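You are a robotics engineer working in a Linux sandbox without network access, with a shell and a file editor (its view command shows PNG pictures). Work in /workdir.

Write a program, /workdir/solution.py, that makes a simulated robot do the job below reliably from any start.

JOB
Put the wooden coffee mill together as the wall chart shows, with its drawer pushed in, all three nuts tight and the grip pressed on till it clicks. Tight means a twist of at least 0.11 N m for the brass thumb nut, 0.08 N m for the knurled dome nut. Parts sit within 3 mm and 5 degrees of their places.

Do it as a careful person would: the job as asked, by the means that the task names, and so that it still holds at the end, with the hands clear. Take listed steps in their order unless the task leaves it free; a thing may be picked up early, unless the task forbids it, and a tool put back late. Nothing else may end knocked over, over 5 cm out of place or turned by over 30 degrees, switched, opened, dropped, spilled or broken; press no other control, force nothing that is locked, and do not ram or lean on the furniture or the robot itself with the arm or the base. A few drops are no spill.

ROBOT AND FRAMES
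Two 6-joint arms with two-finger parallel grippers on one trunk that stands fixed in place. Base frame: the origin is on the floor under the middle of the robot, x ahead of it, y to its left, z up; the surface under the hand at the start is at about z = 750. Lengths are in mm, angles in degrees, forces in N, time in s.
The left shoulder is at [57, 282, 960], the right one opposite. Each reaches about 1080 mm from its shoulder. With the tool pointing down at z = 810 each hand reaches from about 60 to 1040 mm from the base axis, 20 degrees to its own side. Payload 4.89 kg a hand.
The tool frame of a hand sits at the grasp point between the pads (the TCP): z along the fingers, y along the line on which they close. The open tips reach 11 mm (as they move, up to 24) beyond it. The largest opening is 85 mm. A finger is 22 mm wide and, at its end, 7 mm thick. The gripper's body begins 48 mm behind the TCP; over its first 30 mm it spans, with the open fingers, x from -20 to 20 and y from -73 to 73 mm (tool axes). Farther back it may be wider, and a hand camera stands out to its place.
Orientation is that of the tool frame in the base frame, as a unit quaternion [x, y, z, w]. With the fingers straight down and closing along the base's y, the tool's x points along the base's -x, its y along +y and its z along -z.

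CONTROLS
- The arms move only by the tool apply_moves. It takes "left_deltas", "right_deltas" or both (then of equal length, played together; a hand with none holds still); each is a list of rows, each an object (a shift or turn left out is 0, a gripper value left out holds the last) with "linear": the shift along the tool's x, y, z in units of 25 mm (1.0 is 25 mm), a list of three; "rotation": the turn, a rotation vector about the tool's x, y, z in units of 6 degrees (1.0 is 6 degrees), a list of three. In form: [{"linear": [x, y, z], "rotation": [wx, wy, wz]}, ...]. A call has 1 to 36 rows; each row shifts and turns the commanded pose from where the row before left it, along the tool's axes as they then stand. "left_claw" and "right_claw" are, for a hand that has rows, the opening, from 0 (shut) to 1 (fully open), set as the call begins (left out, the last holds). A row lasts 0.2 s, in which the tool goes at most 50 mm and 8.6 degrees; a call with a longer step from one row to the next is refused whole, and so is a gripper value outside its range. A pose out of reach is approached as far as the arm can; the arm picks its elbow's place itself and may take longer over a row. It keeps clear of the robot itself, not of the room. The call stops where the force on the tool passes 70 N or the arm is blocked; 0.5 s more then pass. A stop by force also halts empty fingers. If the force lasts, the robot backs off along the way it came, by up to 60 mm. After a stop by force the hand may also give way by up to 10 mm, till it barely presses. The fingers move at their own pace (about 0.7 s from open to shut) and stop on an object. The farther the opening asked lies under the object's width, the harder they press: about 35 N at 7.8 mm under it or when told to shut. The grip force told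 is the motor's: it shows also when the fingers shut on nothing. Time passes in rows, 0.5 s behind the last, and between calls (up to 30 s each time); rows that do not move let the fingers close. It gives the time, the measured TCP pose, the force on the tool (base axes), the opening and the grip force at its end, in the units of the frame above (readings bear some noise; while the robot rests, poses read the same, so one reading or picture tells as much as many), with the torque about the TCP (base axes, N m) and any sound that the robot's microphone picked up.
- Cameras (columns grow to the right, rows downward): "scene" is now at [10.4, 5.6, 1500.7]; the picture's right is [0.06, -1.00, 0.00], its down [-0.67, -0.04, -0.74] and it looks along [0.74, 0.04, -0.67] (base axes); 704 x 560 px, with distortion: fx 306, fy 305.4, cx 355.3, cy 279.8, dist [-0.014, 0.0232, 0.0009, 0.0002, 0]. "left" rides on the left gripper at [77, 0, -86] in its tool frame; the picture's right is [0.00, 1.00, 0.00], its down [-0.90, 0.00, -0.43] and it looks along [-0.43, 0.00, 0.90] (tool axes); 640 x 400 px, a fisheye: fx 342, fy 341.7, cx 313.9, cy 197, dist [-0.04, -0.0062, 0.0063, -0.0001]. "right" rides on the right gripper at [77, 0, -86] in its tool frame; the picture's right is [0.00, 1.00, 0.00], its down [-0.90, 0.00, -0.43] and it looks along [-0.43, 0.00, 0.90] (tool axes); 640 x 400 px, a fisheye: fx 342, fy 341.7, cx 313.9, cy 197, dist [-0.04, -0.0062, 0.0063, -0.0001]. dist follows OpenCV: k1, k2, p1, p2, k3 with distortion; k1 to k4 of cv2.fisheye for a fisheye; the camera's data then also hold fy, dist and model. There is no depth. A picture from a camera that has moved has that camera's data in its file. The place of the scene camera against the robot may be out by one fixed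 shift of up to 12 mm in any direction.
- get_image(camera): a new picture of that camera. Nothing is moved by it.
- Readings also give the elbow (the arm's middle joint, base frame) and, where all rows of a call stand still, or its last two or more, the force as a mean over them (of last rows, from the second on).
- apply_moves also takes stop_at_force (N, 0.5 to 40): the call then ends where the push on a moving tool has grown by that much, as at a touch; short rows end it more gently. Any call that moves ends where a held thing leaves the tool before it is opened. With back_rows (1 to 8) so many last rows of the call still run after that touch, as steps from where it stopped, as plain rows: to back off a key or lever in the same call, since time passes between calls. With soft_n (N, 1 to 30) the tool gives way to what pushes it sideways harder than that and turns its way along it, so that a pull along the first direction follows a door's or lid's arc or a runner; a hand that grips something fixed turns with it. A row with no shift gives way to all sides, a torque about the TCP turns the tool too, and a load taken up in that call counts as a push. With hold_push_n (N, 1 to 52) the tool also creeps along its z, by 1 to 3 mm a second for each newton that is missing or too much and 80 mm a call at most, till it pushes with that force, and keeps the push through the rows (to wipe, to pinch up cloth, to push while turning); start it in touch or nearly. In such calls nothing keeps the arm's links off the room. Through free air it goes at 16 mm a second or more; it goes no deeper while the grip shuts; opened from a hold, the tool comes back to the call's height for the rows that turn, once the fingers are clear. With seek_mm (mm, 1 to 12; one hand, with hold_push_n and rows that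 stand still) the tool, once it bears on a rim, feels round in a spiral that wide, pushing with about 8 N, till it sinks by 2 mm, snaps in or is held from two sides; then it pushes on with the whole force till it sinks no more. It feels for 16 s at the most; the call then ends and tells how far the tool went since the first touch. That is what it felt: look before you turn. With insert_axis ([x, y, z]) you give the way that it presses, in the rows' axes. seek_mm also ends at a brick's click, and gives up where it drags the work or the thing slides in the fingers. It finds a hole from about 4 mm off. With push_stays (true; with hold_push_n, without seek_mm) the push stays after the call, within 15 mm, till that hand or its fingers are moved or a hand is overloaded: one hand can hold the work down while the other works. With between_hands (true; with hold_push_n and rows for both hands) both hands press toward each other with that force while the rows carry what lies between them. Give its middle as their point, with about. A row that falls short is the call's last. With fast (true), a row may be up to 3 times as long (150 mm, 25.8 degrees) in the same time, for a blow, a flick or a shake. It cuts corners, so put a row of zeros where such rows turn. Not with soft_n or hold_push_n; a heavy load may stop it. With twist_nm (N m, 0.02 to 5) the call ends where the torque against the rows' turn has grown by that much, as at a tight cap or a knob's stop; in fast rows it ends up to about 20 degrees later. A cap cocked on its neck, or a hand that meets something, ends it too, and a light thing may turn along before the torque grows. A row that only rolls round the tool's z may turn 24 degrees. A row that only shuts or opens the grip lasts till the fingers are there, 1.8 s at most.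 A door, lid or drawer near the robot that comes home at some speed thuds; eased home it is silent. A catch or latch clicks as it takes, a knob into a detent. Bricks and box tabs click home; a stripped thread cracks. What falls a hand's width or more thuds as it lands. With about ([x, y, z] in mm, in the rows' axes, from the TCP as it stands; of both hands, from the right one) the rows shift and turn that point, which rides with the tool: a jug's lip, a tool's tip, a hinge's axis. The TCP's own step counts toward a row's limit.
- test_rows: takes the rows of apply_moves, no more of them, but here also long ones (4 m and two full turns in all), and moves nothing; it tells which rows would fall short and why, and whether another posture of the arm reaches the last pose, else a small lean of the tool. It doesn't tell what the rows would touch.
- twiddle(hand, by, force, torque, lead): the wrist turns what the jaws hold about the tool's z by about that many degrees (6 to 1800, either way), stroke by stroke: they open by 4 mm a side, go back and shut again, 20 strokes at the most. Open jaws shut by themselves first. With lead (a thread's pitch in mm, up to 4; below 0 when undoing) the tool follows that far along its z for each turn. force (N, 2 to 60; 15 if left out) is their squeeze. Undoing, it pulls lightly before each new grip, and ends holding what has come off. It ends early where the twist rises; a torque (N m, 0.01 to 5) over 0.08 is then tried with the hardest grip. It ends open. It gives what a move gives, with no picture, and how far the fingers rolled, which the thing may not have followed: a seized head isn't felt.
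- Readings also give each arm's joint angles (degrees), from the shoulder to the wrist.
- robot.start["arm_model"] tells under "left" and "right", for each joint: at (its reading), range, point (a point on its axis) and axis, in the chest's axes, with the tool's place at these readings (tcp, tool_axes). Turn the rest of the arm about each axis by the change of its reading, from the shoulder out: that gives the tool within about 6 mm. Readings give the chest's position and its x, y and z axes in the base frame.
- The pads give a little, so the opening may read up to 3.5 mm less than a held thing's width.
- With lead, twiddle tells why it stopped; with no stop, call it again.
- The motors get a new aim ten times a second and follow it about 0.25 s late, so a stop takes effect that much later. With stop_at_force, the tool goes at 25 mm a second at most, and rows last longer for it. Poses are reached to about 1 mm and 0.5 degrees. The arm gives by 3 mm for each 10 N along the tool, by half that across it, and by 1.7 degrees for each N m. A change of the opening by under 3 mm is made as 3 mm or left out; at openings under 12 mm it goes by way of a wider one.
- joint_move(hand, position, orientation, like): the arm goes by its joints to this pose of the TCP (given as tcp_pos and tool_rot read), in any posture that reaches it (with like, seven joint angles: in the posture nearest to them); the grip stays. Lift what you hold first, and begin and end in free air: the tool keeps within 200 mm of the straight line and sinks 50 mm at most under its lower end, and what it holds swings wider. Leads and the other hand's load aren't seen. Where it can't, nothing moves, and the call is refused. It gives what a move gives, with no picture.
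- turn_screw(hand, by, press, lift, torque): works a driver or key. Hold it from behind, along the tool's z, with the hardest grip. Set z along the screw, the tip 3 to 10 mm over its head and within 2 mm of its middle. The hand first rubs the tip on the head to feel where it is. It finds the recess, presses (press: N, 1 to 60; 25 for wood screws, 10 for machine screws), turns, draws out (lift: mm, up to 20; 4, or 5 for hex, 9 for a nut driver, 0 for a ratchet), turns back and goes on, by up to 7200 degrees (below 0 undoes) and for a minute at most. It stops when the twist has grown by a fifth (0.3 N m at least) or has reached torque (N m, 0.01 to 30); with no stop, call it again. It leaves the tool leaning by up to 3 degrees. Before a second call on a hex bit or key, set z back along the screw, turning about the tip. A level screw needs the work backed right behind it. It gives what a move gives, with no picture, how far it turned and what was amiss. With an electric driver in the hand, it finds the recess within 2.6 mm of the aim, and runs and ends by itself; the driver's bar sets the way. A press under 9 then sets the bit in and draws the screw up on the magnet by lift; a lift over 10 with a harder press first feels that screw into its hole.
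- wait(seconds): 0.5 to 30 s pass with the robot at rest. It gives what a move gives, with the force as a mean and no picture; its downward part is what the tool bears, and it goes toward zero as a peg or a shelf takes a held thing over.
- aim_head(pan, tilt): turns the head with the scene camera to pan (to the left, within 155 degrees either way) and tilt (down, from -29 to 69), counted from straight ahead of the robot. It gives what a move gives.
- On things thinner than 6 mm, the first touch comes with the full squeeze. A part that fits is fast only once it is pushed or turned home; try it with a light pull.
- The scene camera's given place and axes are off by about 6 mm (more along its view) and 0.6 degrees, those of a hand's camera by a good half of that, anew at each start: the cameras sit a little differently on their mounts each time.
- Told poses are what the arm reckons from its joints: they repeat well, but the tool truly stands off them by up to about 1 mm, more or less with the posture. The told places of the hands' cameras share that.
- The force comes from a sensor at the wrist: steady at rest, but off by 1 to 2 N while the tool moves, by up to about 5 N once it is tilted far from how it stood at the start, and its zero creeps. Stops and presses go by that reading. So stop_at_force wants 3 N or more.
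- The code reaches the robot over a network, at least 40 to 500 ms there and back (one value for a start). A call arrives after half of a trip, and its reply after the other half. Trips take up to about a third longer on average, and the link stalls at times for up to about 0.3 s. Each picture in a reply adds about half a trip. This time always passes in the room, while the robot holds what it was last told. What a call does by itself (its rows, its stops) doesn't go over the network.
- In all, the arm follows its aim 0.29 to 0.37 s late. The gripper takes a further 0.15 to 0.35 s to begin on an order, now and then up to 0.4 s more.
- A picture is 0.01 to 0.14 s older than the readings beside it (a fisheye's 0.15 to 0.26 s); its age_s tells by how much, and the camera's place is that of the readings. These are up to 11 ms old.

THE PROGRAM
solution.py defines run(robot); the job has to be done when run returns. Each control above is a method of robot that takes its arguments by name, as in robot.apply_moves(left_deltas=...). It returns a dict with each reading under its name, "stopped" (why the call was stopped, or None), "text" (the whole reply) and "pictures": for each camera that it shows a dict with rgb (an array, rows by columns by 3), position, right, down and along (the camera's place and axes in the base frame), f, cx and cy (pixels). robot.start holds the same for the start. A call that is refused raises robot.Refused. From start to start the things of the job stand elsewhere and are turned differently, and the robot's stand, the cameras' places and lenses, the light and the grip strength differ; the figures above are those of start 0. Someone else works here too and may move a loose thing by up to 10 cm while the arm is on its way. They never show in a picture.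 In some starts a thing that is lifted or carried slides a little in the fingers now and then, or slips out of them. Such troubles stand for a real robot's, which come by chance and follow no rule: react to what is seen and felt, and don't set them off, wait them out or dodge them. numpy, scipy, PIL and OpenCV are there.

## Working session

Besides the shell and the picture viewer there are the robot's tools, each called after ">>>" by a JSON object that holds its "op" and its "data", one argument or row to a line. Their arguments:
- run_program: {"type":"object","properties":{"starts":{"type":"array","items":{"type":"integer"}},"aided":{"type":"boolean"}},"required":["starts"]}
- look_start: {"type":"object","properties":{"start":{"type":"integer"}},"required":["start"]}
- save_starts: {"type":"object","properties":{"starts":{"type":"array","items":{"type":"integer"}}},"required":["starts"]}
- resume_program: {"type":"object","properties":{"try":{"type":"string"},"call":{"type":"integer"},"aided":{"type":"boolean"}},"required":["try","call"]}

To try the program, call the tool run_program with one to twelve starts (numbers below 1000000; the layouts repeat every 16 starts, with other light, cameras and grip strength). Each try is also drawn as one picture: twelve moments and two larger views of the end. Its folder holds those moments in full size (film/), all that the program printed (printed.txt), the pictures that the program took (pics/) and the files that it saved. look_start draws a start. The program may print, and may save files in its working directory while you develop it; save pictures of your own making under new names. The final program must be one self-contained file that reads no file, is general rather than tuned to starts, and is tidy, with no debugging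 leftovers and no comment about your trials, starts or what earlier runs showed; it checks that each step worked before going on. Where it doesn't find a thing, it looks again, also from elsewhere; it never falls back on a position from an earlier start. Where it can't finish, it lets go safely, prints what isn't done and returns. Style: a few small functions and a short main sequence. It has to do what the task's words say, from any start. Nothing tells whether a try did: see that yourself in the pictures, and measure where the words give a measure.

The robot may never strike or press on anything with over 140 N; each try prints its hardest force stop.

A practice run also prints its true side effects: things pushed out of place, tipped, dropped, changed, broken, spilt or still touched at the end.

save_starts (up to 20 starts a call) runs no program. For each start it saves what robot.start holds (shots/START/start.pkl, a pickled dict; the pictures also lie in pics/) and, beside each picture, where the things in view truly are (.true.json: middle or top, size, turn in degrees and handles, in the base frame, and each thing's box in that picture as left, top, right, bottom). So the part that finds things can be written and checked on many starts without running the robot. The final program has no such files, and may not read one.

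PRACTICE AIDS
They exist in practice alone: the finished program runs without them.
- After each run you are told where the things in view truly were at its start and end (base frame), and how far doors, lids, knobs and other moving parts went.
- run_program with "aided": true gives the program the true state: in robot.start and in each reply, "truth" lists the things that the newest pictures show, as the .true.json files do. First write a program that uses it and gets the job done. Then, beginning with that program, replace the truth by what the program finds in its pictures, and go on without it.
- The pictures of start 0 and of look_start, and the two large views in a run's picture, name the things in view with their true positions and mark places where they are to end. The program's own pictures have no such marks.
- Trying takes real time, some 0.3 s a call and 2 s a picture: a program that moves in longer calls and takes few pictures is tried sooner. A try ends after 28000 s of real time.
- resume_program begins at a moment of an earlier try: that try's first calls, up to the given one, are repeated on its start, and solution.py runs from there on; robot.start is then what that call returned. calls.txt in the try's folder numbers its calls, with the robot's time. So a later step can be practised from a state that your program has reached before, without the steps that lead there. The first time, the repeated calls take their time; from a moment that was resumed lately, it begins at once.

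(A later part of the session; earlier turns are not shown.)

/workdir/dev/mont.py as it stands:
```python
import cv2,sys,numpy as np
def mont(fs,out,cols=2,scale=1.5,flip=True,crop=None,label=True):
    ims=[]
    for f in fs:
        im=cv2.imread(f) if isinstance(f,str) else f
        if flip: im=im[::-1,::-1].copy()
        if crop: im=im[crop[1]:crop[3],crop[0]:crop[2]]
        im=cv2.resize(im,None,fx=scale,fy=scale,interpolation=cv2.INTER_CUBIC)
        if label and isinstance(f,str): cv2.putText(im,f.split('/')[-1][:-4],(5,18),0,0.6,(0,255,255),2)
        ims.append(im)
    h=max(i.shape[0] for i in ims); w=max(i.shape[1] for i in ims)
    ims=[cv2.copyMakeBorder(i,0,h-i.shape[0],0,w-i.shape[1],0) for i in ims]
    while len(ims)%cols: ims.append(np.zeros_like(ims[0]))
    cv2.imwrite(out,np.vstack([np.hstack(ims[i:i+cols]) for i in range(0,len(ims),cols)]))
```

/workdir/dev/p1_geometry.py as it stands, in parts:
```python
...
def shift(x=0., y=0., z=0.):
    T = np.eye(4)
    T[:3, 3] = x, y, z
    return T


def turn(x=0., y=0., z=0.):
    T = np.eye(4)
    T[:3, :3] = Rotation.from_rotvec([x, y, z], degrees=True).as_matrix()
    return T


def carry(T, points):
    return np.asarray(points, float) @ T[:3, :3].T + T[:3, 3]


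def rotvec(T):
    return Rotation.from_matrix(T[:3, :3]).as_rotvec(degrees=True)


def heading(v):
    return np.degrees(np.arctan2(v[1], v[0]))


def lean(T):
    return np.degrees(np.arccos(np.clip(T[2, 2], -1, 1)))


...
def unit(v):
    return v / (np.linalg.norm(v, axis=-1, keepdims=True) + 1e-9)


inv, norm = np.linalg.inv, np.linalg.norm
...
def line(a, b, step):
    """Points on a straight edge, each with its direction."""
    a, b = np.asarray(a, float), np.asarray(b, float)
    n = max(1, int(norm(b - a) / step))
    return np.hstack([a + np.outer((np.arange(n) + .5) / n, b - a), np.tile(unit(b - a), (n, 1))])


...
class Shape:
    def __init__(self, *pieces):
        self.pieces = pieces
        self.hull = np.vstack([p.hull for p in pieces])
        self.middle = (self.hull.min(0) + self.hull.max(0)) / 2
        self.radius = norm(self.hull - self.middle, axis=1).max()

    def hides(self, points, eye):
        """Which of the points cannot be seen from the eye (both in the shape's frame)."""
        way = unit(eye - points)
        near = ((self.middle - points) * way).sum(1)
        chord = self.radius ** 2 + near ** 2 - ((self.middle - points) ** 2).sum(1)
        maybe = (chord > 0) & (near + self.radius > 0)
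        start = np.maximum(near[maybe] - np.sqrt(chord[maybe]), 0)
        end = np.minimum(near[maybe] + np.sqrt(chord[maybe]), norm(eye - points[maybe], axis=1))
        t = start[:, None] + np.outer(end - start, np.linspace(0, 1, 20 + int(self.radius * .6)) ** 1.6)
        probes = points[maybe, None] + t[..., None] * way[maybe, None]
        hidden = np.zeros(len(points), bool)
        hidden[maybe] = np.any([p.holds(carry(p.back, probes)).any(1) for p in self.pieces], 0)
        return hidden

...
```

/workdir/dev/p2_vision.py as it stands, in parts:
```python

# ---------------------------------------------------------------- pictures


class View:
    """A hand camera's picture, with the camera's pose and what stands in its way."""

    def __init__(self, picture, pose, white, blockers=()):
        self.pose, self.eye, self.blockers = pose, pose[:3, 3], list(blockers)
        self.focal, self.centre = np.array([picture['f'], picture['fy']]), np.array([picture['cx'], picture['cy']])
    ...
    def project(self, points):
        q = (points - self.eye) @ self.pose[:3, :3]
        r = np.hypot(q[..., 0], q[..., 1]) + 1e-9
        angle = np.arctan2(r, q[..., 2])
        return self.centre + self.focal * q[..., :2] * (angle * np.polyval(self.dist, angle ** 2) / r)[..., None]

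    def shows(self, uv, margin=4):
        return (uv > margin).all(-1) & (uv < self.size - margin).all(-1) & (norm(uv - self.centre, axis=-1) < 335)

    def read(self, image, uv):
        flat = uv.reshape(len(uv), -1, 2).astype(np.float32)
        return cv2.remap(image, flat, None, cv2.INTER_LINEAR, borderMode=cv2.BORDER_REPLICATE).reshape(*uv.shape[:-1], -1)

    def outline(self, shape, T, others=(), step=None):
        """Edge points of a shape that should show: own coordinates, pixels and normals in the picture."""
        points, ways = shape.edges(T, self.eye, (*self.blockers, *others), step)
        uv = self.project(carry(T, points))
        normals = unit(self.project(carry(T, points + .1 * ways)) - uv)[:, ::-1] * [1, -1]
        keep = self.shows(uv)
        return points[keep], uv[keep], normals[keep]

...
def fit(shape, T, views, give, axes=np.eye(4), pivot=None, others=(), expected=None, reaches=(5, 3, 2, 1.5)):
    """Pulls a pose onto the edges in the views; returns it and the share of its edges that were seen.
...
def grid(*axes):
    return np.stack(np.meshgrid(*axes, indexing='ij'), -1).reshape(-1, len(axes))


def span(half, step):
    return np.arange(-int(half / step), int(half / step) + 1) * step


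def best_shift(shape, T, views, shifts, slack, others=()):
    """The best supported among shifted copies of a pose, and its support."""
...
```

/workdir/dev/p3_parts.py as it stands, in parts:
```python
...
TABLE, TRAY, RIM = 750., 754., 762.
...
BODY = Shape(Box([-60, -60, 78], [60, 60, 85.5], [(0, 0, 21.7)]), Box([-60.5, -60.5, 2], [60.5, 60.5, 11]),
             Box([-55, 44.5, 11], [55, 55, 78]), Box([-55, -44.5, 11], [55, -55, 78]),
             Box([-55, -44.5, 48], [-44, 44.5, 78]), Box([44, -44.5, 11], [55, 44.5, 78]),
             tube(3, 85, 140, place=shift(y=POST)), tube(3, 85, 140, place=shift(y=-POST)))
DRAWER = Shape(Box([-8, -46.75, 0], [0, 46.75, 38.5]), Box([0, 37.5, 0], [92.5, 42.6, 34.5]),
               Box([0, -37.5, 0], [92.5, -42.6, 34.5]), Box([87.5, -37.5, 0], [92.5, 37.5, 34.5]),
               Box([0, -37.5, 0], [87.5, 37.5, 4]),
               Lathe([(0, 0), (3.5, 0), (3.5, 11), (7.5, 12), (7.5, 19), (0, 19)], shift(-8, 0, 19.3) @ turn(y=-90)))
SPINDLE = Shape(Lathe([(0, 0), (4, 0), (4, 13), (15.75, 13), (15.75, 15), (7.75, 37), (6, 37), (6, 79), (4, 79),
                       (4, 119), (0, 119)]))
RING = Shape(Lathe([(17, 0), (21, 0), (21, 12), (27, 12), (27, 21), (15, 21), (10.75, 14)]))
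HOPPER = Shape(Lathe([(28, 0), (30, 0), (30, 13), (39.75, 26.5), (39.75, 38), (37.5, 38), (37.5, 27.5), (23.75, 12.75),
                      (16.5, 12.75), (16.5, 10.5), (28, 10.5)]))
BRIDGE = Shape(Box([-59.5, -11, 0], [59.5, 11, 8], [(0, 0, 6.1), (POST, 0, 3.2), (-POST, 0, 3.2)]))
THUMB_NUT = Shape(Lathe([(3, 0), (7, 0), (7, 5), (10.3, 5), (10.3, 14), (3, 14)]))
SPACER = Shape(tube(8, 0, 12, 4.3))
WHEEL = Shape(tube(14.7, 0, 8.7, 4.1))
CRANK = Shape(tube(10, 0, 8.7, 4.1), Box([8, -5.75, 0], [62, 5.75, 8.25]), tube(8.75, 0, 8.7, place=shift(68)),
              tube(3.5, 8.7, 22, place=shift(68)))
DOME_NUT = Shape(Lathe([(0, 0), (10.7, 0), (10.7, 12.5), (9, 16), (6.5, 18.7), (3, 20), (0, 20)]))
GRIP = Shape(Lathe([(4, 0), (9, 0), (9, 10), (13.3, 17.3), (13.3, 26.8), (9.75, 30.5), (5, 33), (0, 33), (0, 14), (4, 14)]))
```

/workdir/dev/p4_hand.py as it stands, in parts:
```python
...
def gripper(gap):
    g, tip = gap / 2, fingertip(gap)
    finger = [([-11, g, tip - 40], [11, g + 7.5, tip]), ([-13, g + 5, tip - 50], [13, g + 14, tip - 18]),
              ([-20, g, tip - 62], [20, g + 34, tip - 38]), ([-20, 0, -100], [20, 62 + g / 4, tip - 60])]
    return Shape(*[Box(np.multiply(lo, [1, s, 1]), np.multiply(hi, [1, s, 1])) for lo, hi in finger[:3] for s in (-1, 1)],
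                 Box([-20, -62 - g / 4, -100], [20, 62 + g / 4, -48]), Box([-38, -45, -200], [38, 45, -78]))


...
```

```bash
cd /workdir; python3 -c "
import sys,pickle,glob; sys.path.insert(0,'dev')
from mont import mont
ims=[]
for s in (17,18,22,28):
    d=pickle.load(open(glob.glob('runs/01[78]_start%d/survey.pkl'%s)[0],'rb'))
    ims+=[d[i]['picture']['rgb'][...,::-1] for i in (2,4,3,5)]
mont(ims,'pics/m.png',cols=2,scale=1.0)
"
```

```text
(no output)
```

View /workdir/pics/m.png

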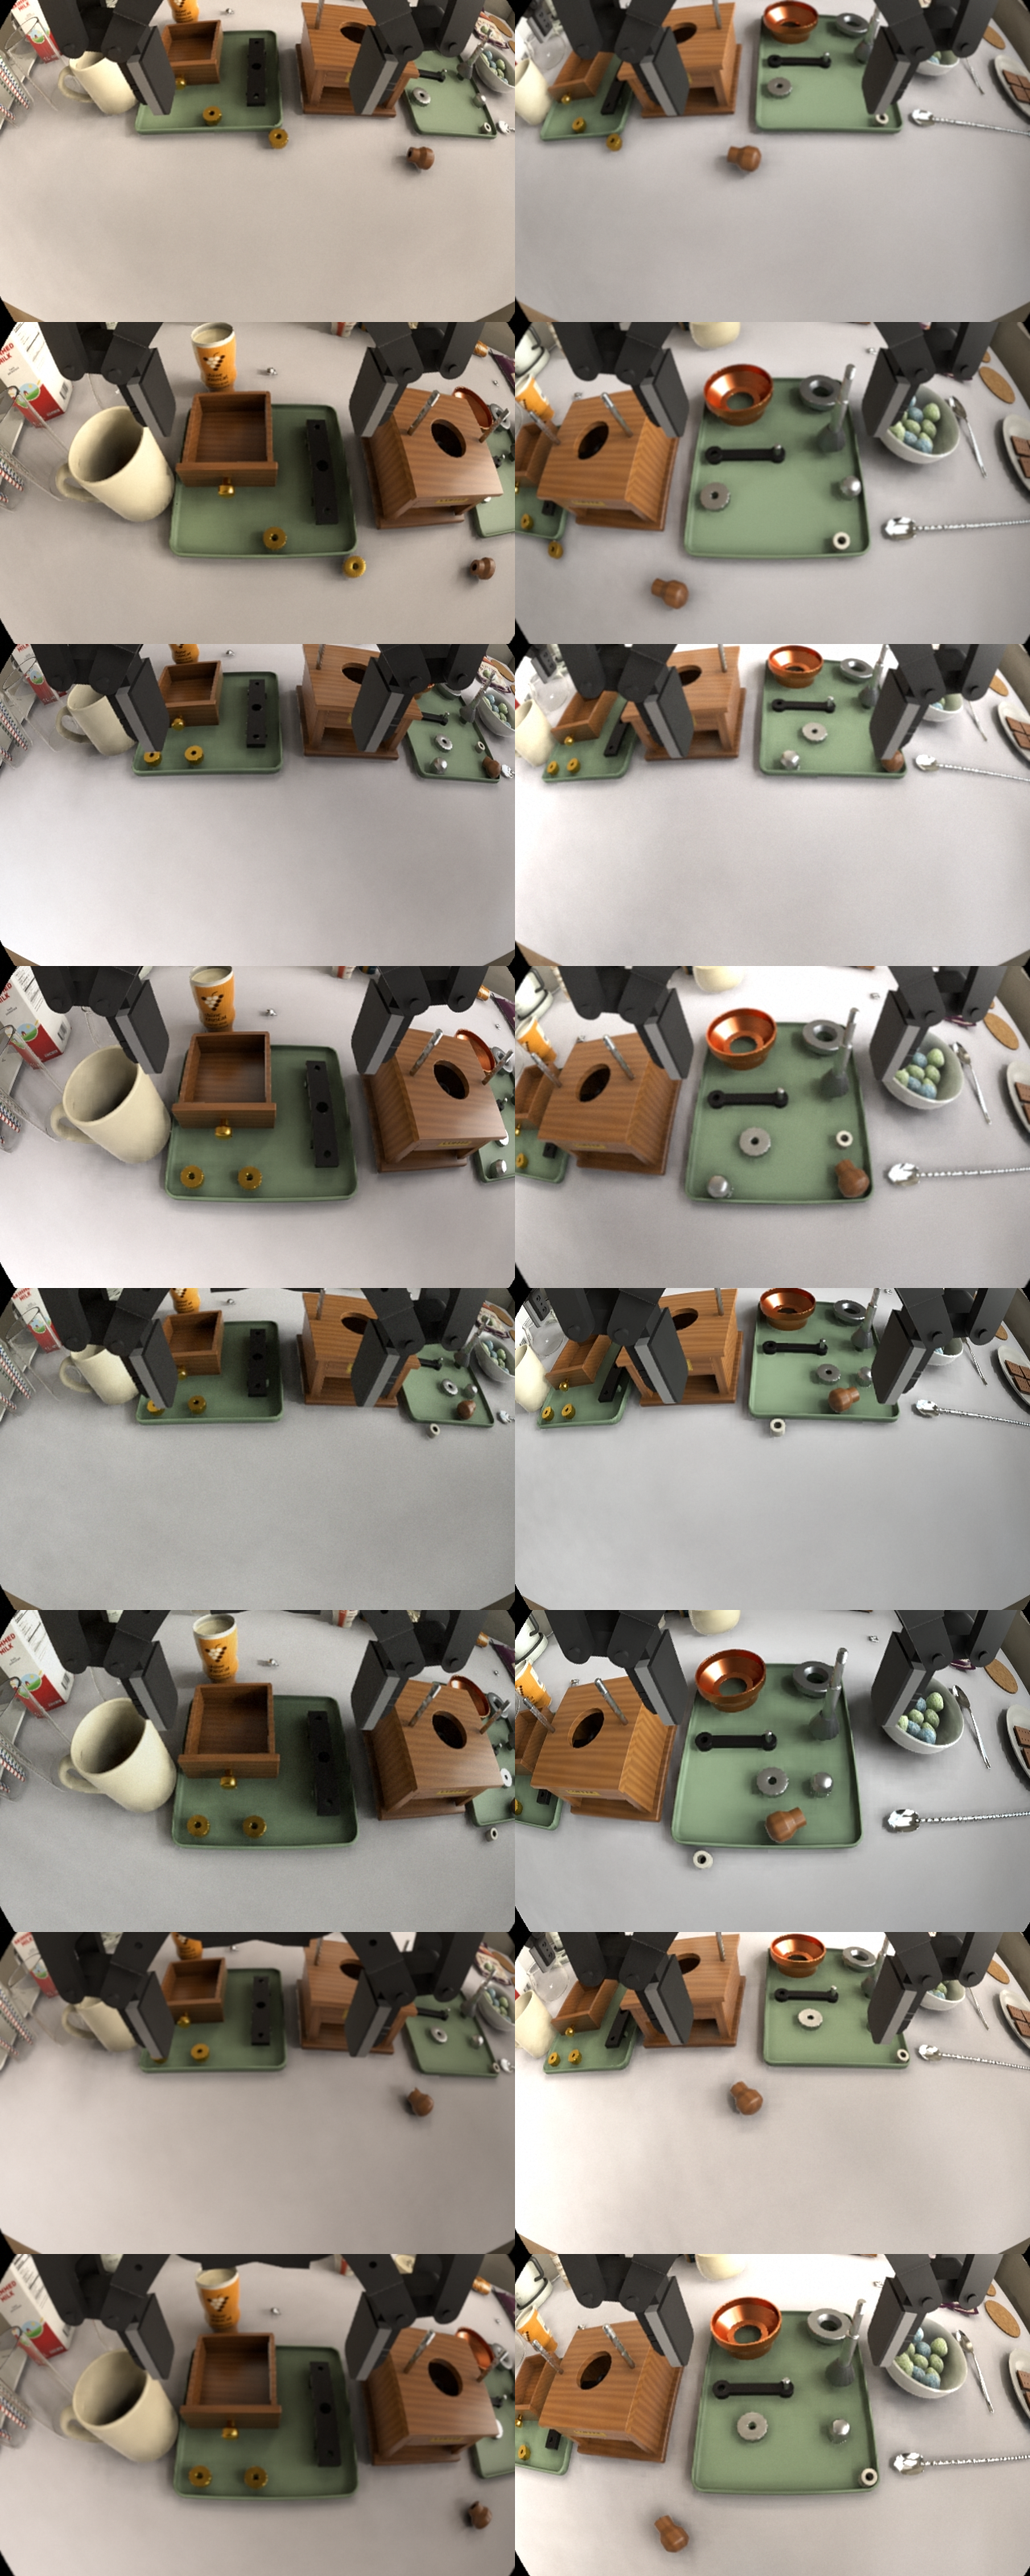

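```bash
cd /workdir/dev; cat > d0.py <<'EOF'
import glob, json, pickle, sys, time
for f in sys.argv[1:1] or ('p1_geometry.py', 'p2_vision.py', 'p3_parts.py', 'p4_hand.py', 'x_tools.py'): exec(open('/workdir/dev/' + f).read())
SH = {'coffee mill body': BODY, 'grounds drawer': DRAWER, 'black bridge': BRIDGE, 'mill spindle': SPINDLE, 'grinding ring': RING, 'copper hopper': HOPPER,
      'white spacer': SPACER, 'setting wheel': WHEEL, 'mill crank': CRANK, 'brass thumb nut': THUMB_NUT, 'knurled dome nut': DOME_NUT, 'wooden crank grip': GRIP}
def true_things(s):
    T = {}
    for c in ('scene', 'left', 'right'):
        for t in json.load(open(f'/workdir/shots/{s % 16}/pics/000_{c}.true.json'))['things']: T[(t['name'], tuple(t['centre']))] = t
    return list(T.values())
def true_pose(t):
    n, c = t['name'], t['centre']; s = SH[n]
    if n == 'wooden crank grip' and t['tilt'] > 20:
        return shift(*c) @ turn(z=t['yaw']) @ turn(y=t['tilt']) @ shift(z=-16.5)
    yaw = t['yaw'] + (90 if n in ('coffee mill body', 'grounds drawer') else 0)
    return shift(c[0], c[1], t['foot_top_z'][0]) @ turn(z=yaw) @ shift(-s.middle[0], -s.middle[1], 0)
def survey(s):
    d = pickle.load(open(glob.glob('/workdir/runs/01[78]_start%d/survey.pkl' % s)[0], 'rb'))
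    return [View(q['picture'], q['pose'] @ q['mount'], q['white'], [(gripper(q['gap']), q['pose'])]) for q in d]
EOF
cat > d1.py <<'EOF'
exec(open('d0.py').read())
import collections
S = collections.defaultdict(list)
for s in range(16, 32):
    V = survey(s)
    for t in true_things(s):
        if t['name'] not in SH: continue
        T = true_pose(t); sh = SH[t['name']]
        v = V[3] if T[1, 3] > true_pose([a for a in true_things(s) if 'body' in a['name']][0])[1, 3] else V[5]
        m = np.zeros(v.colour.shape[:2], np.uint8)
        for p in sh.pieces: cv2.fillConvexPoly(m, cv2.convexHull(v.project(carry(T, p.hull)).round().astype(np.int32)), 1)
        m = cv2.erode(m, np.ones((5, 5), np.uint8))
        S[t['name'] + (' table' if t['foot_top_z'][0] == 750 and 'body' not in t['name'] else '')].append(v.colour[m > 0])
    b = true_pose([a for a in true_things(s) if 'body' in a['name']][0])
    for n, v, p in (('trayL', V[3], (-35, 160, 4)), ('trayL', V[3], (80, 140, 4)), ('trayR', V[5], (50, -190, 4)), ('table', V[5], (-170, -240, 0)), ('table', V[3], (-130, 200, 0)), ('table far', V[5], (170, -200, 0)), ('table shade', V[3], (0, 75, 0))):
        uv = v.project(carry(b, p)).astype(int); S[n].append(v.colour[uv[1] - 2:uv[1] + 3, uv[0] - 2:uv[0] + 3].reshape(-1, 3))
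for n, L in S.items():
    L = [c for c in L if len(c)]
    f = lambda c: np.c_[np.log((c[:, 0] + .03) / (c[:, 1] + .03)), np.log((c[:, 1] + .03) / (c[:, 2] + .03)), c[:, 1]]
    a = f(np.vstack(L)); m = np.array([np.median(f(c), 0) for c in L])
    print('%-24s' % n, len(L), 'r/g', np.percentile(a[:, 0], [10, 50, 90]), 'g/b', np.percentile(a[:, 1], [10, 50, 90]), 'g', np.percentile(a[:, 2], [10, 50, 90]), '| med range', m.min(0), m.max(0))
EOF
time python3 d1.py
```

```text
coffee mill body         16 r/g [0.23 0.38 0.43] g/b [0.22 0.51 0.61] g [0.29 0.51 0.68] | med range [0.35 0.41 0.38] [0.39 0.56 0.63]
grounds drawer           16 r/g [0.27 0.4  0.52] g/b [0.32 0.51 0.73] g [0.09 0.21 0.34] | med range [0.34 0.45 0.17] [0.45 0.58 0.27]
black bridge             16 r/g [-0.01  0.05  0.1 ] g/b [0.02 0.08 0.17] g [0.04 0.09 0.13] | med range [0.02 0.04 0.04] [0.12 0.12 0.13]
mill spindle             16 r/g [-0.13 -0.05  0.01] g/b [0.02 0.11 0.22] g [0.3  0.49 0.81] | med range [-0.07  0.09  0.34] [-0.04  0.13  0.6 ]
grinding ring            16 r/g [-0.12 -0.    0.02] g/b [0.02 0.06 0.2 ] g [0.2  0.43 0.86] | med range [-0.01  0.05  0.26] [0.01 0.07 0.98]
copper hopper            16 r/g [-0.01  0.57  0.99] g/b [0.21 0.62 0.93] g [0.15 0.29 0.82] | med range [0.52 0.53 0.19] [0.61 0.7  0.4 ]
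white spacer             15 r/g [-0.02  0.01  0.04] g/b [0.07 0.09 0.18] g [0.29 0.93 1.25] | med range [-0.02  0.07  0.73] [0.02 0.1  1.37]
setting wheel            16 r/g [-0.03  0.03  0.07] g/b [0.07 0.1  0.15] g [0.31 0.55 0.87] | med range [0.01 0.08 0.3 ] [0.07 0.12 0.88]
mill crank               16 r/g [-0.1   0.03  0.1 ] g/b [0.02 0.07 0.21] g [0.09 0.15 0.24] | med range [0.01 0.04 0.09] [0.07 0.09 0.23]
brass thumb nut          30 r/g [0.2  0.27 0.3 ] g/b [0.84 1.06 1.17] g [0.18 0.3  0.39] | med range [0.25 0.99 0.19] [0.33 1.14 0.46]
knurled dome nut         16 r/g [-0.1  -0.02  0.02] g/b [0.01 0.08 0.2 ] g [0.41 0.6  1.21] | med range [-0.04  0.04  0.39] [-0.    0.11  0.8 ]
wooden crank grip        9 r/g [0.23 0.35 0.41] g/b [0.24 0.42 0.54] g [0.31 0.48 0.75] | med range [0.33 0.4  0.39] [0.38 0.48 0.62]
trayL                    32 r/g [-0.14 -0.12 -0.08] g/b [0.21 0.23 0.25] g [0.27 0.4  0.49] | med range [-0.14  0.2   0.24] [-0.06  0.28  0.53]
trayR                    16 r/g [-0.15 -0.13 -0.13] g/b [0.21 0.22 0.23] g [0.53 0.7  0.82] | med range [-0.15  0.21  0.49] [-0.12  0.23  0.88]
table                    27 r/g [-0.01  0.    0.02] g/b [-0.01  0.    0.02] g [0.73 0.91 1.39] | med range [-0.05 -0.05  0.11] [0.04 0.05 1.52]
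table far                16 r/g [-0.03 -0.    0.  ] g/b [-0.01 -0.    0.01] g [0.81 1.31 1.47] | med range [-0.11 -0.02  0.36] [0.   0.14 1.5 ]
table shade              16 r/g [0.02 0.04 0.07] g/b [0.04 0.07 0.13] g [0.1  0.21 0.28] | med range [0.01 0.04 0.09] [0.1  0.17 0.29]
brass thumb nut table    2 r/g [0.2  0.25 0.27] g/b [0.72 0.95 1.04] g [0.3  0.48 0.62] | med range [0.24 0.95 0.45] [0.25 0.96 0.51]
wooden crank grip table  7 r/g [0.24 0.36 0.41] g/b [0.21 0.4  0.53] g [0.36 0.46 0.65] | med range [0.33 0.35 0.4 ] [0.39 0.47 0.52]
white spacer table       1 r/g [0.01 0.02 0.03] g/b [0.08 0.08 0.13] g [0.28 1.15 1.27] | med range [0.02 0.08 1.15] [0.02 0.08 1.15]
real	0m8.049s
user	0m8.092s
sys	0m0.151s
```

```bash
cd /workdir/dev; python3 - <<'EOF'
exec(open('d0.py').read())
seen=set()
for s in range(16):
    for t in true_things(s):
        if t['name'] not in SH and t['name'] not in seen:
            seen.add(t['name']); b=[a for a in true_things(s) if 'body' in a['name']][0]['centre']; print(s,t['name'],np.subtract(t['centre'],b)[:2],t['size'],t['foot_top_z'],t['yaw'])
V=survey(22)
from mont import mont
ims=[]
for v,c in ((V[3],(794,97)),(V[5],(822,-248))):
    g=grid(np.arange(130,-130,-.33),np.arange(110,-110,-.33)); n=len(np.arange(130,-130,-.33))
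    uv=v.project(np.c_[g+c,np.full(len(g),762)]).reshape(n,-1,2)
    im=(255*np.clip(v.read(v.colour,uv)[...,::-1]*.9,0,1)**.6).astype(np.uint8).copy()
    for k in range(-120,121,10):
        y=int((130-k)/.33); cv2.line(im,(0,y),(12,y),(0,0,255)); cv2.putText(im,str(k),(14,y+4),0,.35,(0,0,255))
    for k in range(-100,101,10):
        x=int((110-k)/.33); cv2.line(im,(x,n-12),(x,n),(0,0,255)); cv2.putText(im,str(k),(x-8,n-14),0,.35,(0,0,255))
    ims.append(im)
mont(ims,'../pics/m.png',scale=1,flip=False)
EOF
```

```text
0 bar spoon [ -65. -430.] [290.0, 24.0, 7.0] [750.0, 757.0] 88.0
0 mug [-20. 325.] [116.0, 78.0, 95.0] [750.0, 845.0] 110.0
0 blue ice cream ball [  23. -340.] [24.0, 24.0, 24.0] [767.0, 791.0] -10.0
2 left mill tray [  4. 177.] [180.0, 180.0, 12.0] [750.0, 762.0] -90.0
3 green ice cream ball [  41. -309.] [24.0, 24.0, 24.0] [767.0, 791.0] -50.0
8 opened yoghurt bottle [111. 234.] [46.0, 46.0, 97.0] [750.0, 847.0] 80.0
15 tall glass [ -2. 422.] [64.0, 62.0, 150.0] [750.0, 900.0] -90.0
15 paper straw [-19. 503.] [197.0, 6.0, 6.0] [760.0, 957.0] -84.0
```

View /workdir/pics/m.png

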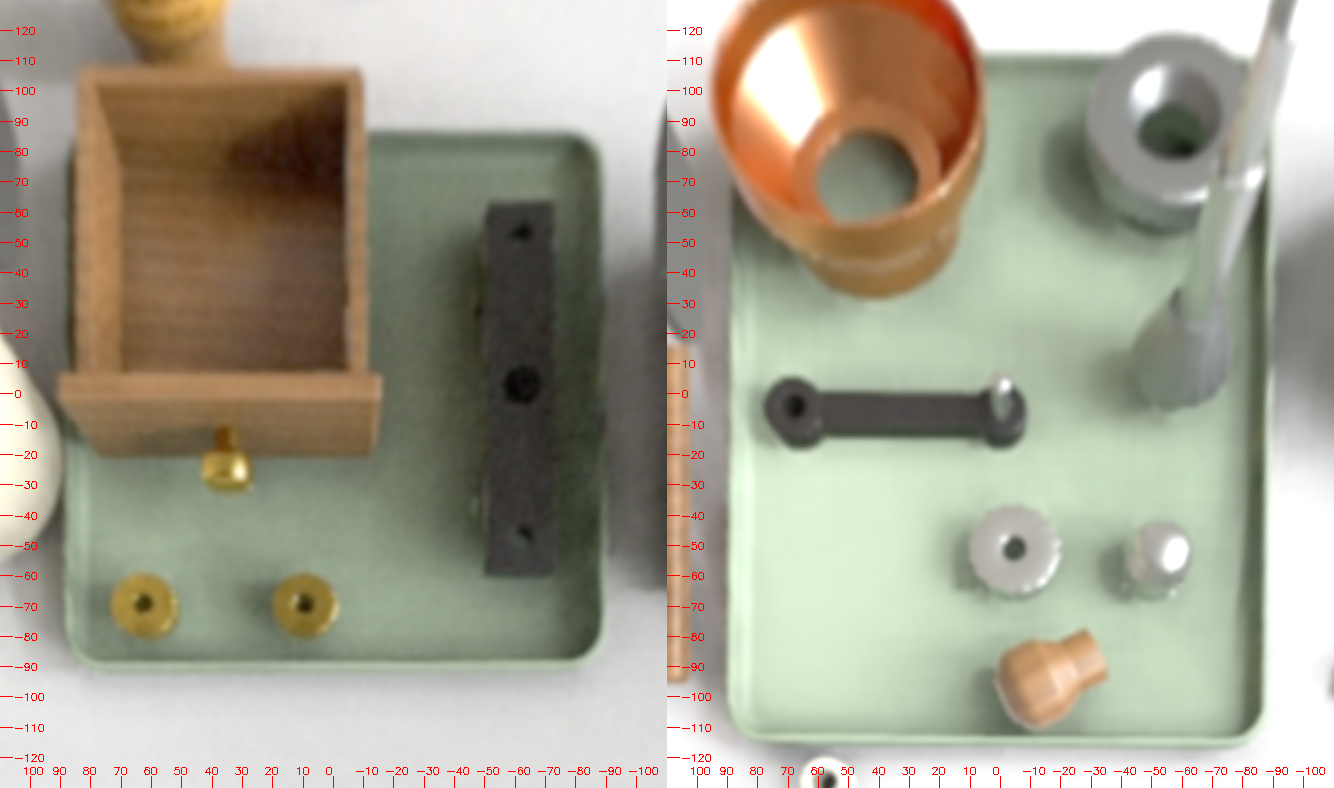

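```bash
cd /workdir/dev; python3 - <<'EOF'
s = open('p1_geometry.py').read()
s = s.replace('''        self.radius = norm(self.hull - self.middle, axis=1).max()

''', '''        self.radius = norm(self.hull - self.middle, axis=1).max()
        scatter = np.random.default_rng(0).uniform(self.hull.min(0), self.hull.max(0), (600, 3))
        self.core = scatter[self.holds(scatter)][:40]

    def holds(self, points):
        return np.any([p.holds(carry(p.back, points)) for p in self.pieces], 0)

''')
s = s.replace('''        hidden[maybe] = np.any([p.holds(carry(p.back, probes)).any(1) for p in self.pieces], 0)
''', '''        hidden[maybe] = self.holds(probes).any(1)
''')
open('p1_geometry.py', 'w').write(s)
s = open('p2_vision.py').read()
s = s.replace('''# ---------------------------------------------------------------- pictures

''', '''# ---------------------------------------------------------------- pictures

# Against the table's colour: log(red / green) and log(green / blue), their spreads, least and most brightness.
WOOD, COPPER, BRASS = (.38, .48, .11, .18, .05, 9), (.65, .68, .3, .25, .05, 9), (.27, 1., .11, .3, .05, 9)
BLACK, STEEL, WHITE = (.04, .08, .1, .12, -1, .27), (0, .09, .06, .06, .13, 9), (.01, .1, .05, .055, .5, 9)
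GREEN, BARE = (-.12, .22, .075, .09, .05, 9), (0, 0, .06, .06, .3, 9)

''')
s = s.replace('''    def outline(self''', '''    def cover(self, things):
        """Which pixels the (shape, pose)s cover."""
        mask = np.zeros(self.colour.shape[:2], np.uint8)
        for shape, T in things:
            for piece in shape.pieces:
                corners = carry(T, piece.hull)
                if ((corners - self.eye) @ self.pose[:3, 2]).min() > 0:
                    cv2.fillConvexPoly(mask, cv2.convexHull(self.project(corners).round().astype(np.int32)), 1)
        return mask

    def painted(self, paint, others=()):
        """How much each pixel looks like a paint; not a number where something known is in the way."""
        red, green, blue = np.moveaxis(np.log(self.colour + .03), 2, 0)
        a, b, a_spread, b_spread, least, most = paint
        like = np.exp(-(((red - green - a) / a_spread) ** 2 + ((green - blue - b) / b_spread) ** 2) ** 2 / 2)
        like *= np.clip(np.minimum(self.colour[..., 1] - least, most - self.colour[..., 1]) / .08 + .5, 0, 1)
        like[cv2.dilate(self.cover([*self.blockers, *others]), np.ones((5, 5))) > 0] = np.nan
        return like.astype(np.float32)

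    def pick(self, image, points):
        """The image's values where the points show; not a number where they do not."""
        uv = self.project(points)
        u, v = np.moveaxis(np.clip(uv + .5, 0, self.size - 1).astype(int), -1, 0)
        return np.where(self.shows(uv), image[v, u], np.nan)

    def outline(self''')
open('p2_vision.py', 'w').write(s)
EOF
cat > p5_search.py <<'EOF'

# ---------------------------------------------------------------- finding things


def paint_share(views, maps, points):
    """The mean likeness of the points (..., n, 3) that show, marked down where few of them do."""
    like = np.concatenate([view.pick(image, points) for view, image in zip(views, maps)], -1)
    return np.nansum(like, -1) / np.maximum(np.isfinite(like).sum(-1), .6 * points.shape[-2])


def search(part, views, middle, half, ground, others, rests):
    """Looks for a part in an oblong; returns its likeliest pose and a score from 0 to 1."""
    shape, maps = part.shape, [view.painted(part.paint, others) for view in views]
    step = max(2.5, shape.radius / 9)
    cells = grid(span(half[0], step), span(half[1], step)) + middle[:2]
    cells = np.column_stack([cells, ground(cells)])
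    some = carry(rests[0], shape.core[:8])
    cells = cells[paint_share(views, maps, cells[:, None] + some) > .15]
    if not len(cells):
        return None, 0.
    halo = shape.hull[np.linspace(0, len(shape.hull) - 1, 24).astype(int)]
    halo = halo + 6 * unit(halo - shape.middle)
    merit = np.array([paint_share(views, maps, cells[:, None] + carry(T, shape.core))
                      - .4 * paint_share(views, maps, cells[:, None] + carry(T, halo)) for T in rests])
    guesses, floor = [], .4 * merit.max()
    while merit.max() > max(floor, .1) and len(guesses) < 30:
        k, spot = np.unravel_index(merit.argmax(), merit.shape)
        merit[k, norm(cells - cells[spot], axis=1) < 4 * step] = 0
        T, support = best_shift(shape, shift(*cells[spot]) @ rests[k], views, grid(*[span(3 * step, step / 2)] * 2, [0]), 2, others)
        guesses.append((support * paint_share(views, maps, carry(T, shape.core)) ** .5, T))
    found = [(None, 0.)]
    for _, T in sorted(guesses, key=lambda guess: -guess[0])[:4]:
        T, score = fit(shape, T, views, part.give(T), others=others)
        found.append((T, score * paint_share(views, maps, carry(T, shape.core)) ** .5))
    return max(found, key=lambda one: one[1])


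def find_trays(views, middle):
    """The green trays, each as its pose and its half length and width."""
    cells = grid(span(300, 1), span(420, 1), [RIM]) + [*middle[:2], 0]
    seen = np.array([view.pick(view.painted(GREEN), cells) for view in views])
    green = (np.nansum(seen, 0) > .45 * np.isfinite(seen).sum(0)).reshape(601, 841).astype(np.uint8)
    trays = []
    for blob in cv2.findContours(cv2.morphologyEx(green, cv2.MORPH_OPEN, np.ones((3, 3))), cv2.RETR_EXTERNAL, cv2.CHAIN_APPROX_NONE)[0]:
        if cv2.contourArea(blob) > 8000:
            (x, y), size, angle = cv2.minAreaRect(blob[:, :, ::-1].copy())
            trays.append((shift(middle[0] + x - 300, middle[1] + y - 420, TABLE) @ turn(z=angle), np.array(size) / 2 + .5))
    return trays
EOF
cat > d2.py <<'EOF'
exec(open('d0.py').read()); exec(open('p5_search.py').read())
class Part:
    def __init__(s, name, shape, paint, yaws=(0,), tilts=(0,), lift=0):
        s.name, s.shape, s.paint, s.round = name, shape, paint, len(yaws) == 1
        s.rests = []
        for tilt in tilts:
            for yaw in (yaws if tilt % 180 == 0 else range(0, 360, 20)):
                T = turn(z=yaw) @ turn(y=tilt) @ shift(*-shape.middle)
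                s.rests.append(shift(z=lift - carry(T, shape.hull)[:, 2].min()) @ T)
    def give(s, T):
        if s.round and lean(T) < 5: return [4, 4, 2, 0, 0, 0]
        return [4, 4, 2, 0, 0, 8] if not s.round else [4, 4, 2, 6, 6, 8]
PARTS = [Part('grounds drawer', DRAWER, WOOD, range(-180, 180, 10)), Part('copper hopper', HOPPER, COPPER), Part('wooden crank grip', GRIP, WOOD, tilts=(0, 90)), 
         Part('black bridge', BRIDGE, BLACK, range(-90, 90, 10), lift=4), Part('mill crank', CRANK, BLACK, range(-180, 180, 10)), 
         Part('brass thumb nut', THUMB_NUT, BRASS), Part('brass thumb nut', THUMB_NUT, BRASS), Part('mill spindle', SPINDLE, STEEL), Part('grinding ring', RING, STEEL),
         Part('setting wheel', WHEEL, STEEL), Part('knurled dome nut', DOME_NUT, STEEL), Part('white spacer', SPACER, WHITE)]
body = Part('coffee mill body', BODY, WOOD, range(-30, 31, 10))
for s in map(int, sys.argv[1:]):
    V = survey(s); TT = true_things(s); t0 = time.time()
    def rep(p, T, sc):
        if T is None: return '%s NONE' % p.name
        t = min([t for t in TT if t['name'] == p.name], key=lambda t: norm(carry(T, p.shape.middle) - t['centre']))
        e = carry(T, p.shape.middle) - t['centre']; a = norm(rotvec(inv(true_pose(t)) @ T)) if not p.round else np.degrees(np.arccos(np.clip(T[:3, 2] @ true_pose(t)[:3, 2], -1, 1)))
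        return '%s%s %.1f/%.0f %.2f' % ('!!' if norm(e) > 4 or a > 10 else '', p.name.split()[-1], norm(e), a, sc)
    mill, sc = search(body, V[:2], [750, 0], [250, 400], lambda c: np.full(len(c), TABLE), [], body.rests); out = [rep(body, mill, sc)]; t1 = time.time()
    mill, sc = fit(BODY, mill, V[2:], [5, 5, 0, 0, 0, 3]); mill[2, 3] = TABLE
    trays = find_trays([V[3], V[5]], mill[:3, 3])
    def ground(c):
        z = np.full(len(c), TABLE)
        for T, h in trays: z[(abs(carry(inv(T), np.c_[c, z])[:, :2]) < h).all(1)] = TRAY
        return z
    known = [(BODY, mill)]
    for p in PARTS:
        T, sc = search(p, V[2:], mill[:3, 3] - [45, 0, 0], [215, 290], ground, known, p.rests); out.append(rep(p, T, sc))
        if T is not None: known.append((p.shape, T))
    print(s, '%.0fs %.0fs' % (t1 - t0, time.time() - t1), ' | '.join(out)); print('    ', [((T[:2, 3] - mill[:2, 3]).round(), round(heading(T[:3, 0]), 1), (2 * h).round()) for T, h in trays])
EOF
export OMP_NUM_THREADS=1; python3 d2.py 16 17 18 19 20 21 22 23 > /tmp/a & python3 d2.py 24 25 26 27 28 29 30 31 > /tmp/b; wait; cat /tmp/a /tmp/b | sed 's/array//g; s/np.float64//g'
```

```text
16 2s 16s body 2.7/0 0.51 | drawer 1.1/0 0.38 | hopper 0.7/0 0.48 | grip 2.1/2 0.46 | !!bridge 5.9/0 0.52 | !!crank 207.0/60 0.31 | nut 2.2/0 0.43 | !!nut 5.2/0 0.42 | !!spindle 75.4/0 0.46 | ring 0.7/0 0.52 | !!wheel 393.0/0 0.38 | !!nut 540.4/0 0.40 | spacer 2.0/0 0.45
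     [(([  2., 177.]), (90.0), ([189., 181.])), (([  16., -173.]), (86.5), ([181., 216.]))]
17 2s 15s body 2.2/1 0.51 | !!drawer 19.4/180 0.38 | hopper 1.4/0 0.52 | grip 1.2/2 0.54 | bridge 1.1/0 0.67 | !!crank 141.7/71 0.26 | nut 0.9/0 0.61 | nut 2.5/0 0.61 | !!spindle 65.2/0 0.43 | ring 1.4/0 0.48 | wheel 1.3/0 0.64 | nut 0.7/0 0.36 | spacer 0.7/0 0.43
     [(([  2., 172.]), (0.0), ([178., 186.])), (([  27., -174.]), (89.4), ([185., 229.]))]
18 2s 16s body 2.3/0 0.54 | drawer 0.7/0 0.50 | hopper 1.4/0 0.55 | !!grip 2.2/15 0.36 | bridge 2.0/0 0.71 | !!crank 187.6/128 0.25 | nut 1.3/0 0.68 | nut 1.3/0 0.67 | !!spindle 496.4/0 0.34 | ring 1.6/0 0.50 | wheel 0.8/0 0.66 | nut 1.0/0 0.41 | spacer 0.4/0 0.48
     [(([  2., 174.]), (90.0), ([188., 178.])), (([  25., -173.]), (89.2), ([187., 226.]))]
19 2s 16s body 2.3/0 0.60 | drawer 1.6/0 0.53 | hopper 1.6/0 0.58 | grip 0.4/0 0.58 | bridge 1.2/0 0.63 | !!crank 211.8/83 0.38 | nut 1.1/0 0.65 | nut 1.0/0 0.62 | !!spindle 62.6/0 0.47 | ring 1.1/0 0.54 | wheel 0.3/0 0.68 | !!nut 502.8/0 0.41 | spacer 0.8/0 0.59
     [(([  2., 173.]), (90.0), ([189., 178.])), (([  27., -173.]), (89.5), ([185., 228.]))]
20 2s 18s body 2.9/0 0.44 | !!drawer 17.8/90 0.41 | hopper 1.2/0 0.56 | grip 2.1/0 0.47 | !!bridge 6.1/0 0.60 | !!crank 215.1/70 0.40 | nut 1.0/0 0.58 | nut 2.1/0 0.57 | !!spindle 70.2/0 0.40 | ring 2.2/0 0.49 | wheel 1.1/0 0.64 | nut 2.1/0 0.52 | spacer 0.9/0 0.51
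     [(([  25., -176.]), (90.0), ([182., 223.])), (([-47., 173.]), (90.0), ([188.,  81.]))]
21 2s 18s body 3.7/0 0.49 | drawer 3.1/0 0.47 | hopper 2.5/0 0.53 | grip 1.3/3 0.45 | !!bridge 41.0/1 0.31 | !!crank 410.4/109 0.33 | nut 1.8/0 0.58 | nut 0.5/0 0.54 | !!spindle 71.2/0 0.44 | ring 1.7/0 0.52 | wheel 2.3/0 0.55 | !!nut 202.5/0 0.40 | spacer 1.8/0 0.44
     [(([  23., -176.]), (0.0), ([220., 175.])), (([-55., 171.]), (87.3), ([190.,  76.]))]
22 2s 18s body 1.8/0 0.60 | !!drawer 17.6/89 0.35 | hopper 0.7/0 0.56 | grip 0.5/2 0.51 | !!bridge 5.1/0 0.51 | !!crank 205.2/69 0.35 | nut 1.9/0 0.62 | nut 1.1/0 0.55 | !!spindle 78.3/0 0.48 | ring 1.0/0 0.53 | wheel 0.6/0 0.61 | nut 1.1/0 0.43 | spacer 0.5/0 0.65
     [(([  30., -163.]), (89.4), ([180., 229.])), (([-49., 173.]), (0.0), ([ 77., 187.]))]
23 2s 16s !!body 4.3/1 0.55 | drawer 2.3/0 0.45 | hopper 2.8/0 0.52 | grip 1.5/2 0.50 | !!bridge 5.6/0 0.46 | !!crank 404.4/111 0.38 | nut 2.6/0 0.52 | !!nut 5.4/0 0.45 | !!spindle 71.9/0 0.43 | ring 3.1/0 0.36 | wheel 1.7/0 0.55 | !!nut 60.6/0 0.45 | spacer 2.1/0 0.54
     [(([  27., -174.]), (90.0), ([180., 196.])), (([-44., 173.]), (88.9), ([189.,  80.]))]
24 2s 15s body 2.7/0 0.56 | drawer 2.2/0 0.52 | hopper 2.8/0 0.48 | grip 1.8/4 0.50 | bridge 3.1/0 0.64 | !!crank 34.9/112 0.31 | nut 2.5/0 0.66 | nut 2.2/0 0.58 | !!spindle 54.1/0 0.36 | ring 2.6/0 0.45 | wheel 1.8/0 0.55 | !!nut 282.0/0 0.43 | spacer 2.0/0 0.46
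     [(([-12., 176.]), (0.0), ([177., 190.])), (([  12., -168.]), (89.4), ([187., 226.]))]
25 2s 15s body 2.5/0 0.42 | drawer 0.9/0 0.43 | hopper 1.5/0 0.54 | !!grip 406.6/180 0.41 | bridge 1.3/0 0.60 | !!crank 195.0/110 0.26 | nut 1.2/0 0.59 | nut 1.8/0 0.58 | !!spindle 494.3/0 0.44 | ring 1.3/0 0.42 | wheel 1.6/0 0.54 | !!nut 114.0/0 0.36 | spacer 1.0/0 0.53
     [(([  28., -175.]), (90.0), ([179., 229.])), (([ -9., 172.]), (90.0), ([188., 177.]))]
26 2s 17s body 2.5/1 0.43 | !!drawer 16.2/90 0.39 | hopper 1.8/0 0.53 | grip 1.2/3 0.45 | bridge 0.7/0 0.70 | !!crank 214.0/72 0.32 | nut 0.7/0 0.60 | nut 2.0/0 0.58 | spindle 3.5/0 0.35 | ring 2.3/0 0.54 | wheel 2.1/0 0.71 | !!nut 98.0/0 0.45 | spacer 1.4/0 0.58
     [(([  21., -174.]), (90.0), ([179., 215.])), (([  2., 175.]), (90.0), ([184., 179.]))]
27 2s 16s body 1.5/0 0.61 | !!drawer 17.4/90 0.40 | hopper 1.3/0 0.53 | grip 1.0/4 0.51 | bridge 3.4/0 0.58 | !!crank 111.8/113 0.38 | nut 1.8/0 0.63 | nut 2.2/0 0.63 | !!spindle 47.8/0 0.46 | ring 2.7/0 0.50 | wheel 1.5/0 0.53 | !!nut 163.6/0 0.31 | spacer 2.0/0 0.39
     [(([  26., -176.]), (90.0), ([183., 227.])), (([-52., 170.]), (87.7), ([190.,  79.]))]
28 2s 20s !!body 183.2/0 0.27 | !!drawer 221.6/80 0.33 | !!hopper 49.4/0 0.23 | !!grip 212.9/77 0.34 | bridge 1.8/1 0.46 | !!crank 207.2/111 0.28 | nut 2.2/0 0.57 | nut 2.4/0 0.57 | !!spindle 633.4/0 0.41 | !!ring 676.9/0 0.21 | !!wheel 433.8/0 0.31 | !!nut 203.3/0 0.31 | !!spacer 626.6/0 0.29
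     [(([   2., -346.]), (90.0), ([150., 227.])), (([-64., -15.]), (90.0), ([187.,  97.]))]
29 2s 18s body 2.8/0 0.50 | drawer 2.4/0 0.44 | hopper 0.9/0 0.54 | grip 0.8/2 0.50 | !!bridge 5.0/0 0.58 | !!crank 215.2/70 0.40 | nut 1.6/0 0.58 | nut 0.6/0 0.52 | !!spindle 65.7/0 0.52 | ring 1.8/0 0.46 | wheel 1.7/0 0.48 | !!nut 118.2/0 0.39 | spacer 0.7/0 0.46
     [(([  28., -170.]), (90.0), ([178., 227.])), (([-45., 174.]), (90.0), ([186.,  85.]))]
30 2s 17s body 1.0/0 0.56 | drawer 1.6/0 0.52 | hopper 0.8/0 0.55 | grip 1.0/3 0.57 | bridge 1.8/0 0.66 | !!crank 405.3/110 0.45 | nut 1.4/0 0.65 | nut 1.0/0 0.65 | !!spindle 64.1/0 0.37 | ring 1.3/0 0.51 | wheel 1.0/0 0.60 | nut 1.0/0 0.47 | spacer 1.0/0 0.59
     [(([  1., 180.]), (90.0), ([190., 178.])), (([  26., -168.]), (89.3), ([184., 229.]))]
31 2s 16s body 0.9/0 0.64 | drawer 1.5/0 0.53 | hopper 1.3/0 0.59 | grip 1.5/2 0.49 | bridge 2.1/0 0.68 | !!crank 206.0/109 0.28 | nut 1.2/0 0.69 | nut 1.0/0 0.66 | !!spindle 43.9/0 0.40 | ring 1.2/0 0.50 | wheel 0.5/0 0.68 | nut 0.6/0 0.45 | spacer 0.7/0 0.56
     [(([-50., 166.]), (90.0), ([186.,  80.])), (([  22., -184.]), (87.5), ([180., 228.]))]
```

```bash
cd /workdir/dev; cat > d3.py <<'EOF'
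exec(open('d0.py').read())
from mont import mont
ims=[]
for s,k in ((20,3),(28,5),(21,5)):
    v=survey(s)[k]
    ims.append((255*np.clip(v.colour[...,::-1]*.8,0,1)**.65).astype(np.uint8))
    f=lambda p: np.nan_to_num(v.painted(p),nan=.15)
    ims.append((255*np.dstack([f(BLACK),f(GREEN),f(WOOD)])).astype(np.uint8))
    ims.append((255*np.dstack([f(STEEL),f(BARE)*.5,f(WHITE)])).astype(np.uint8))
mont(ims,'../pics/m.png',cols=3,scale=1)
EOF
python3 d3.py
```

```text
(no output)
```

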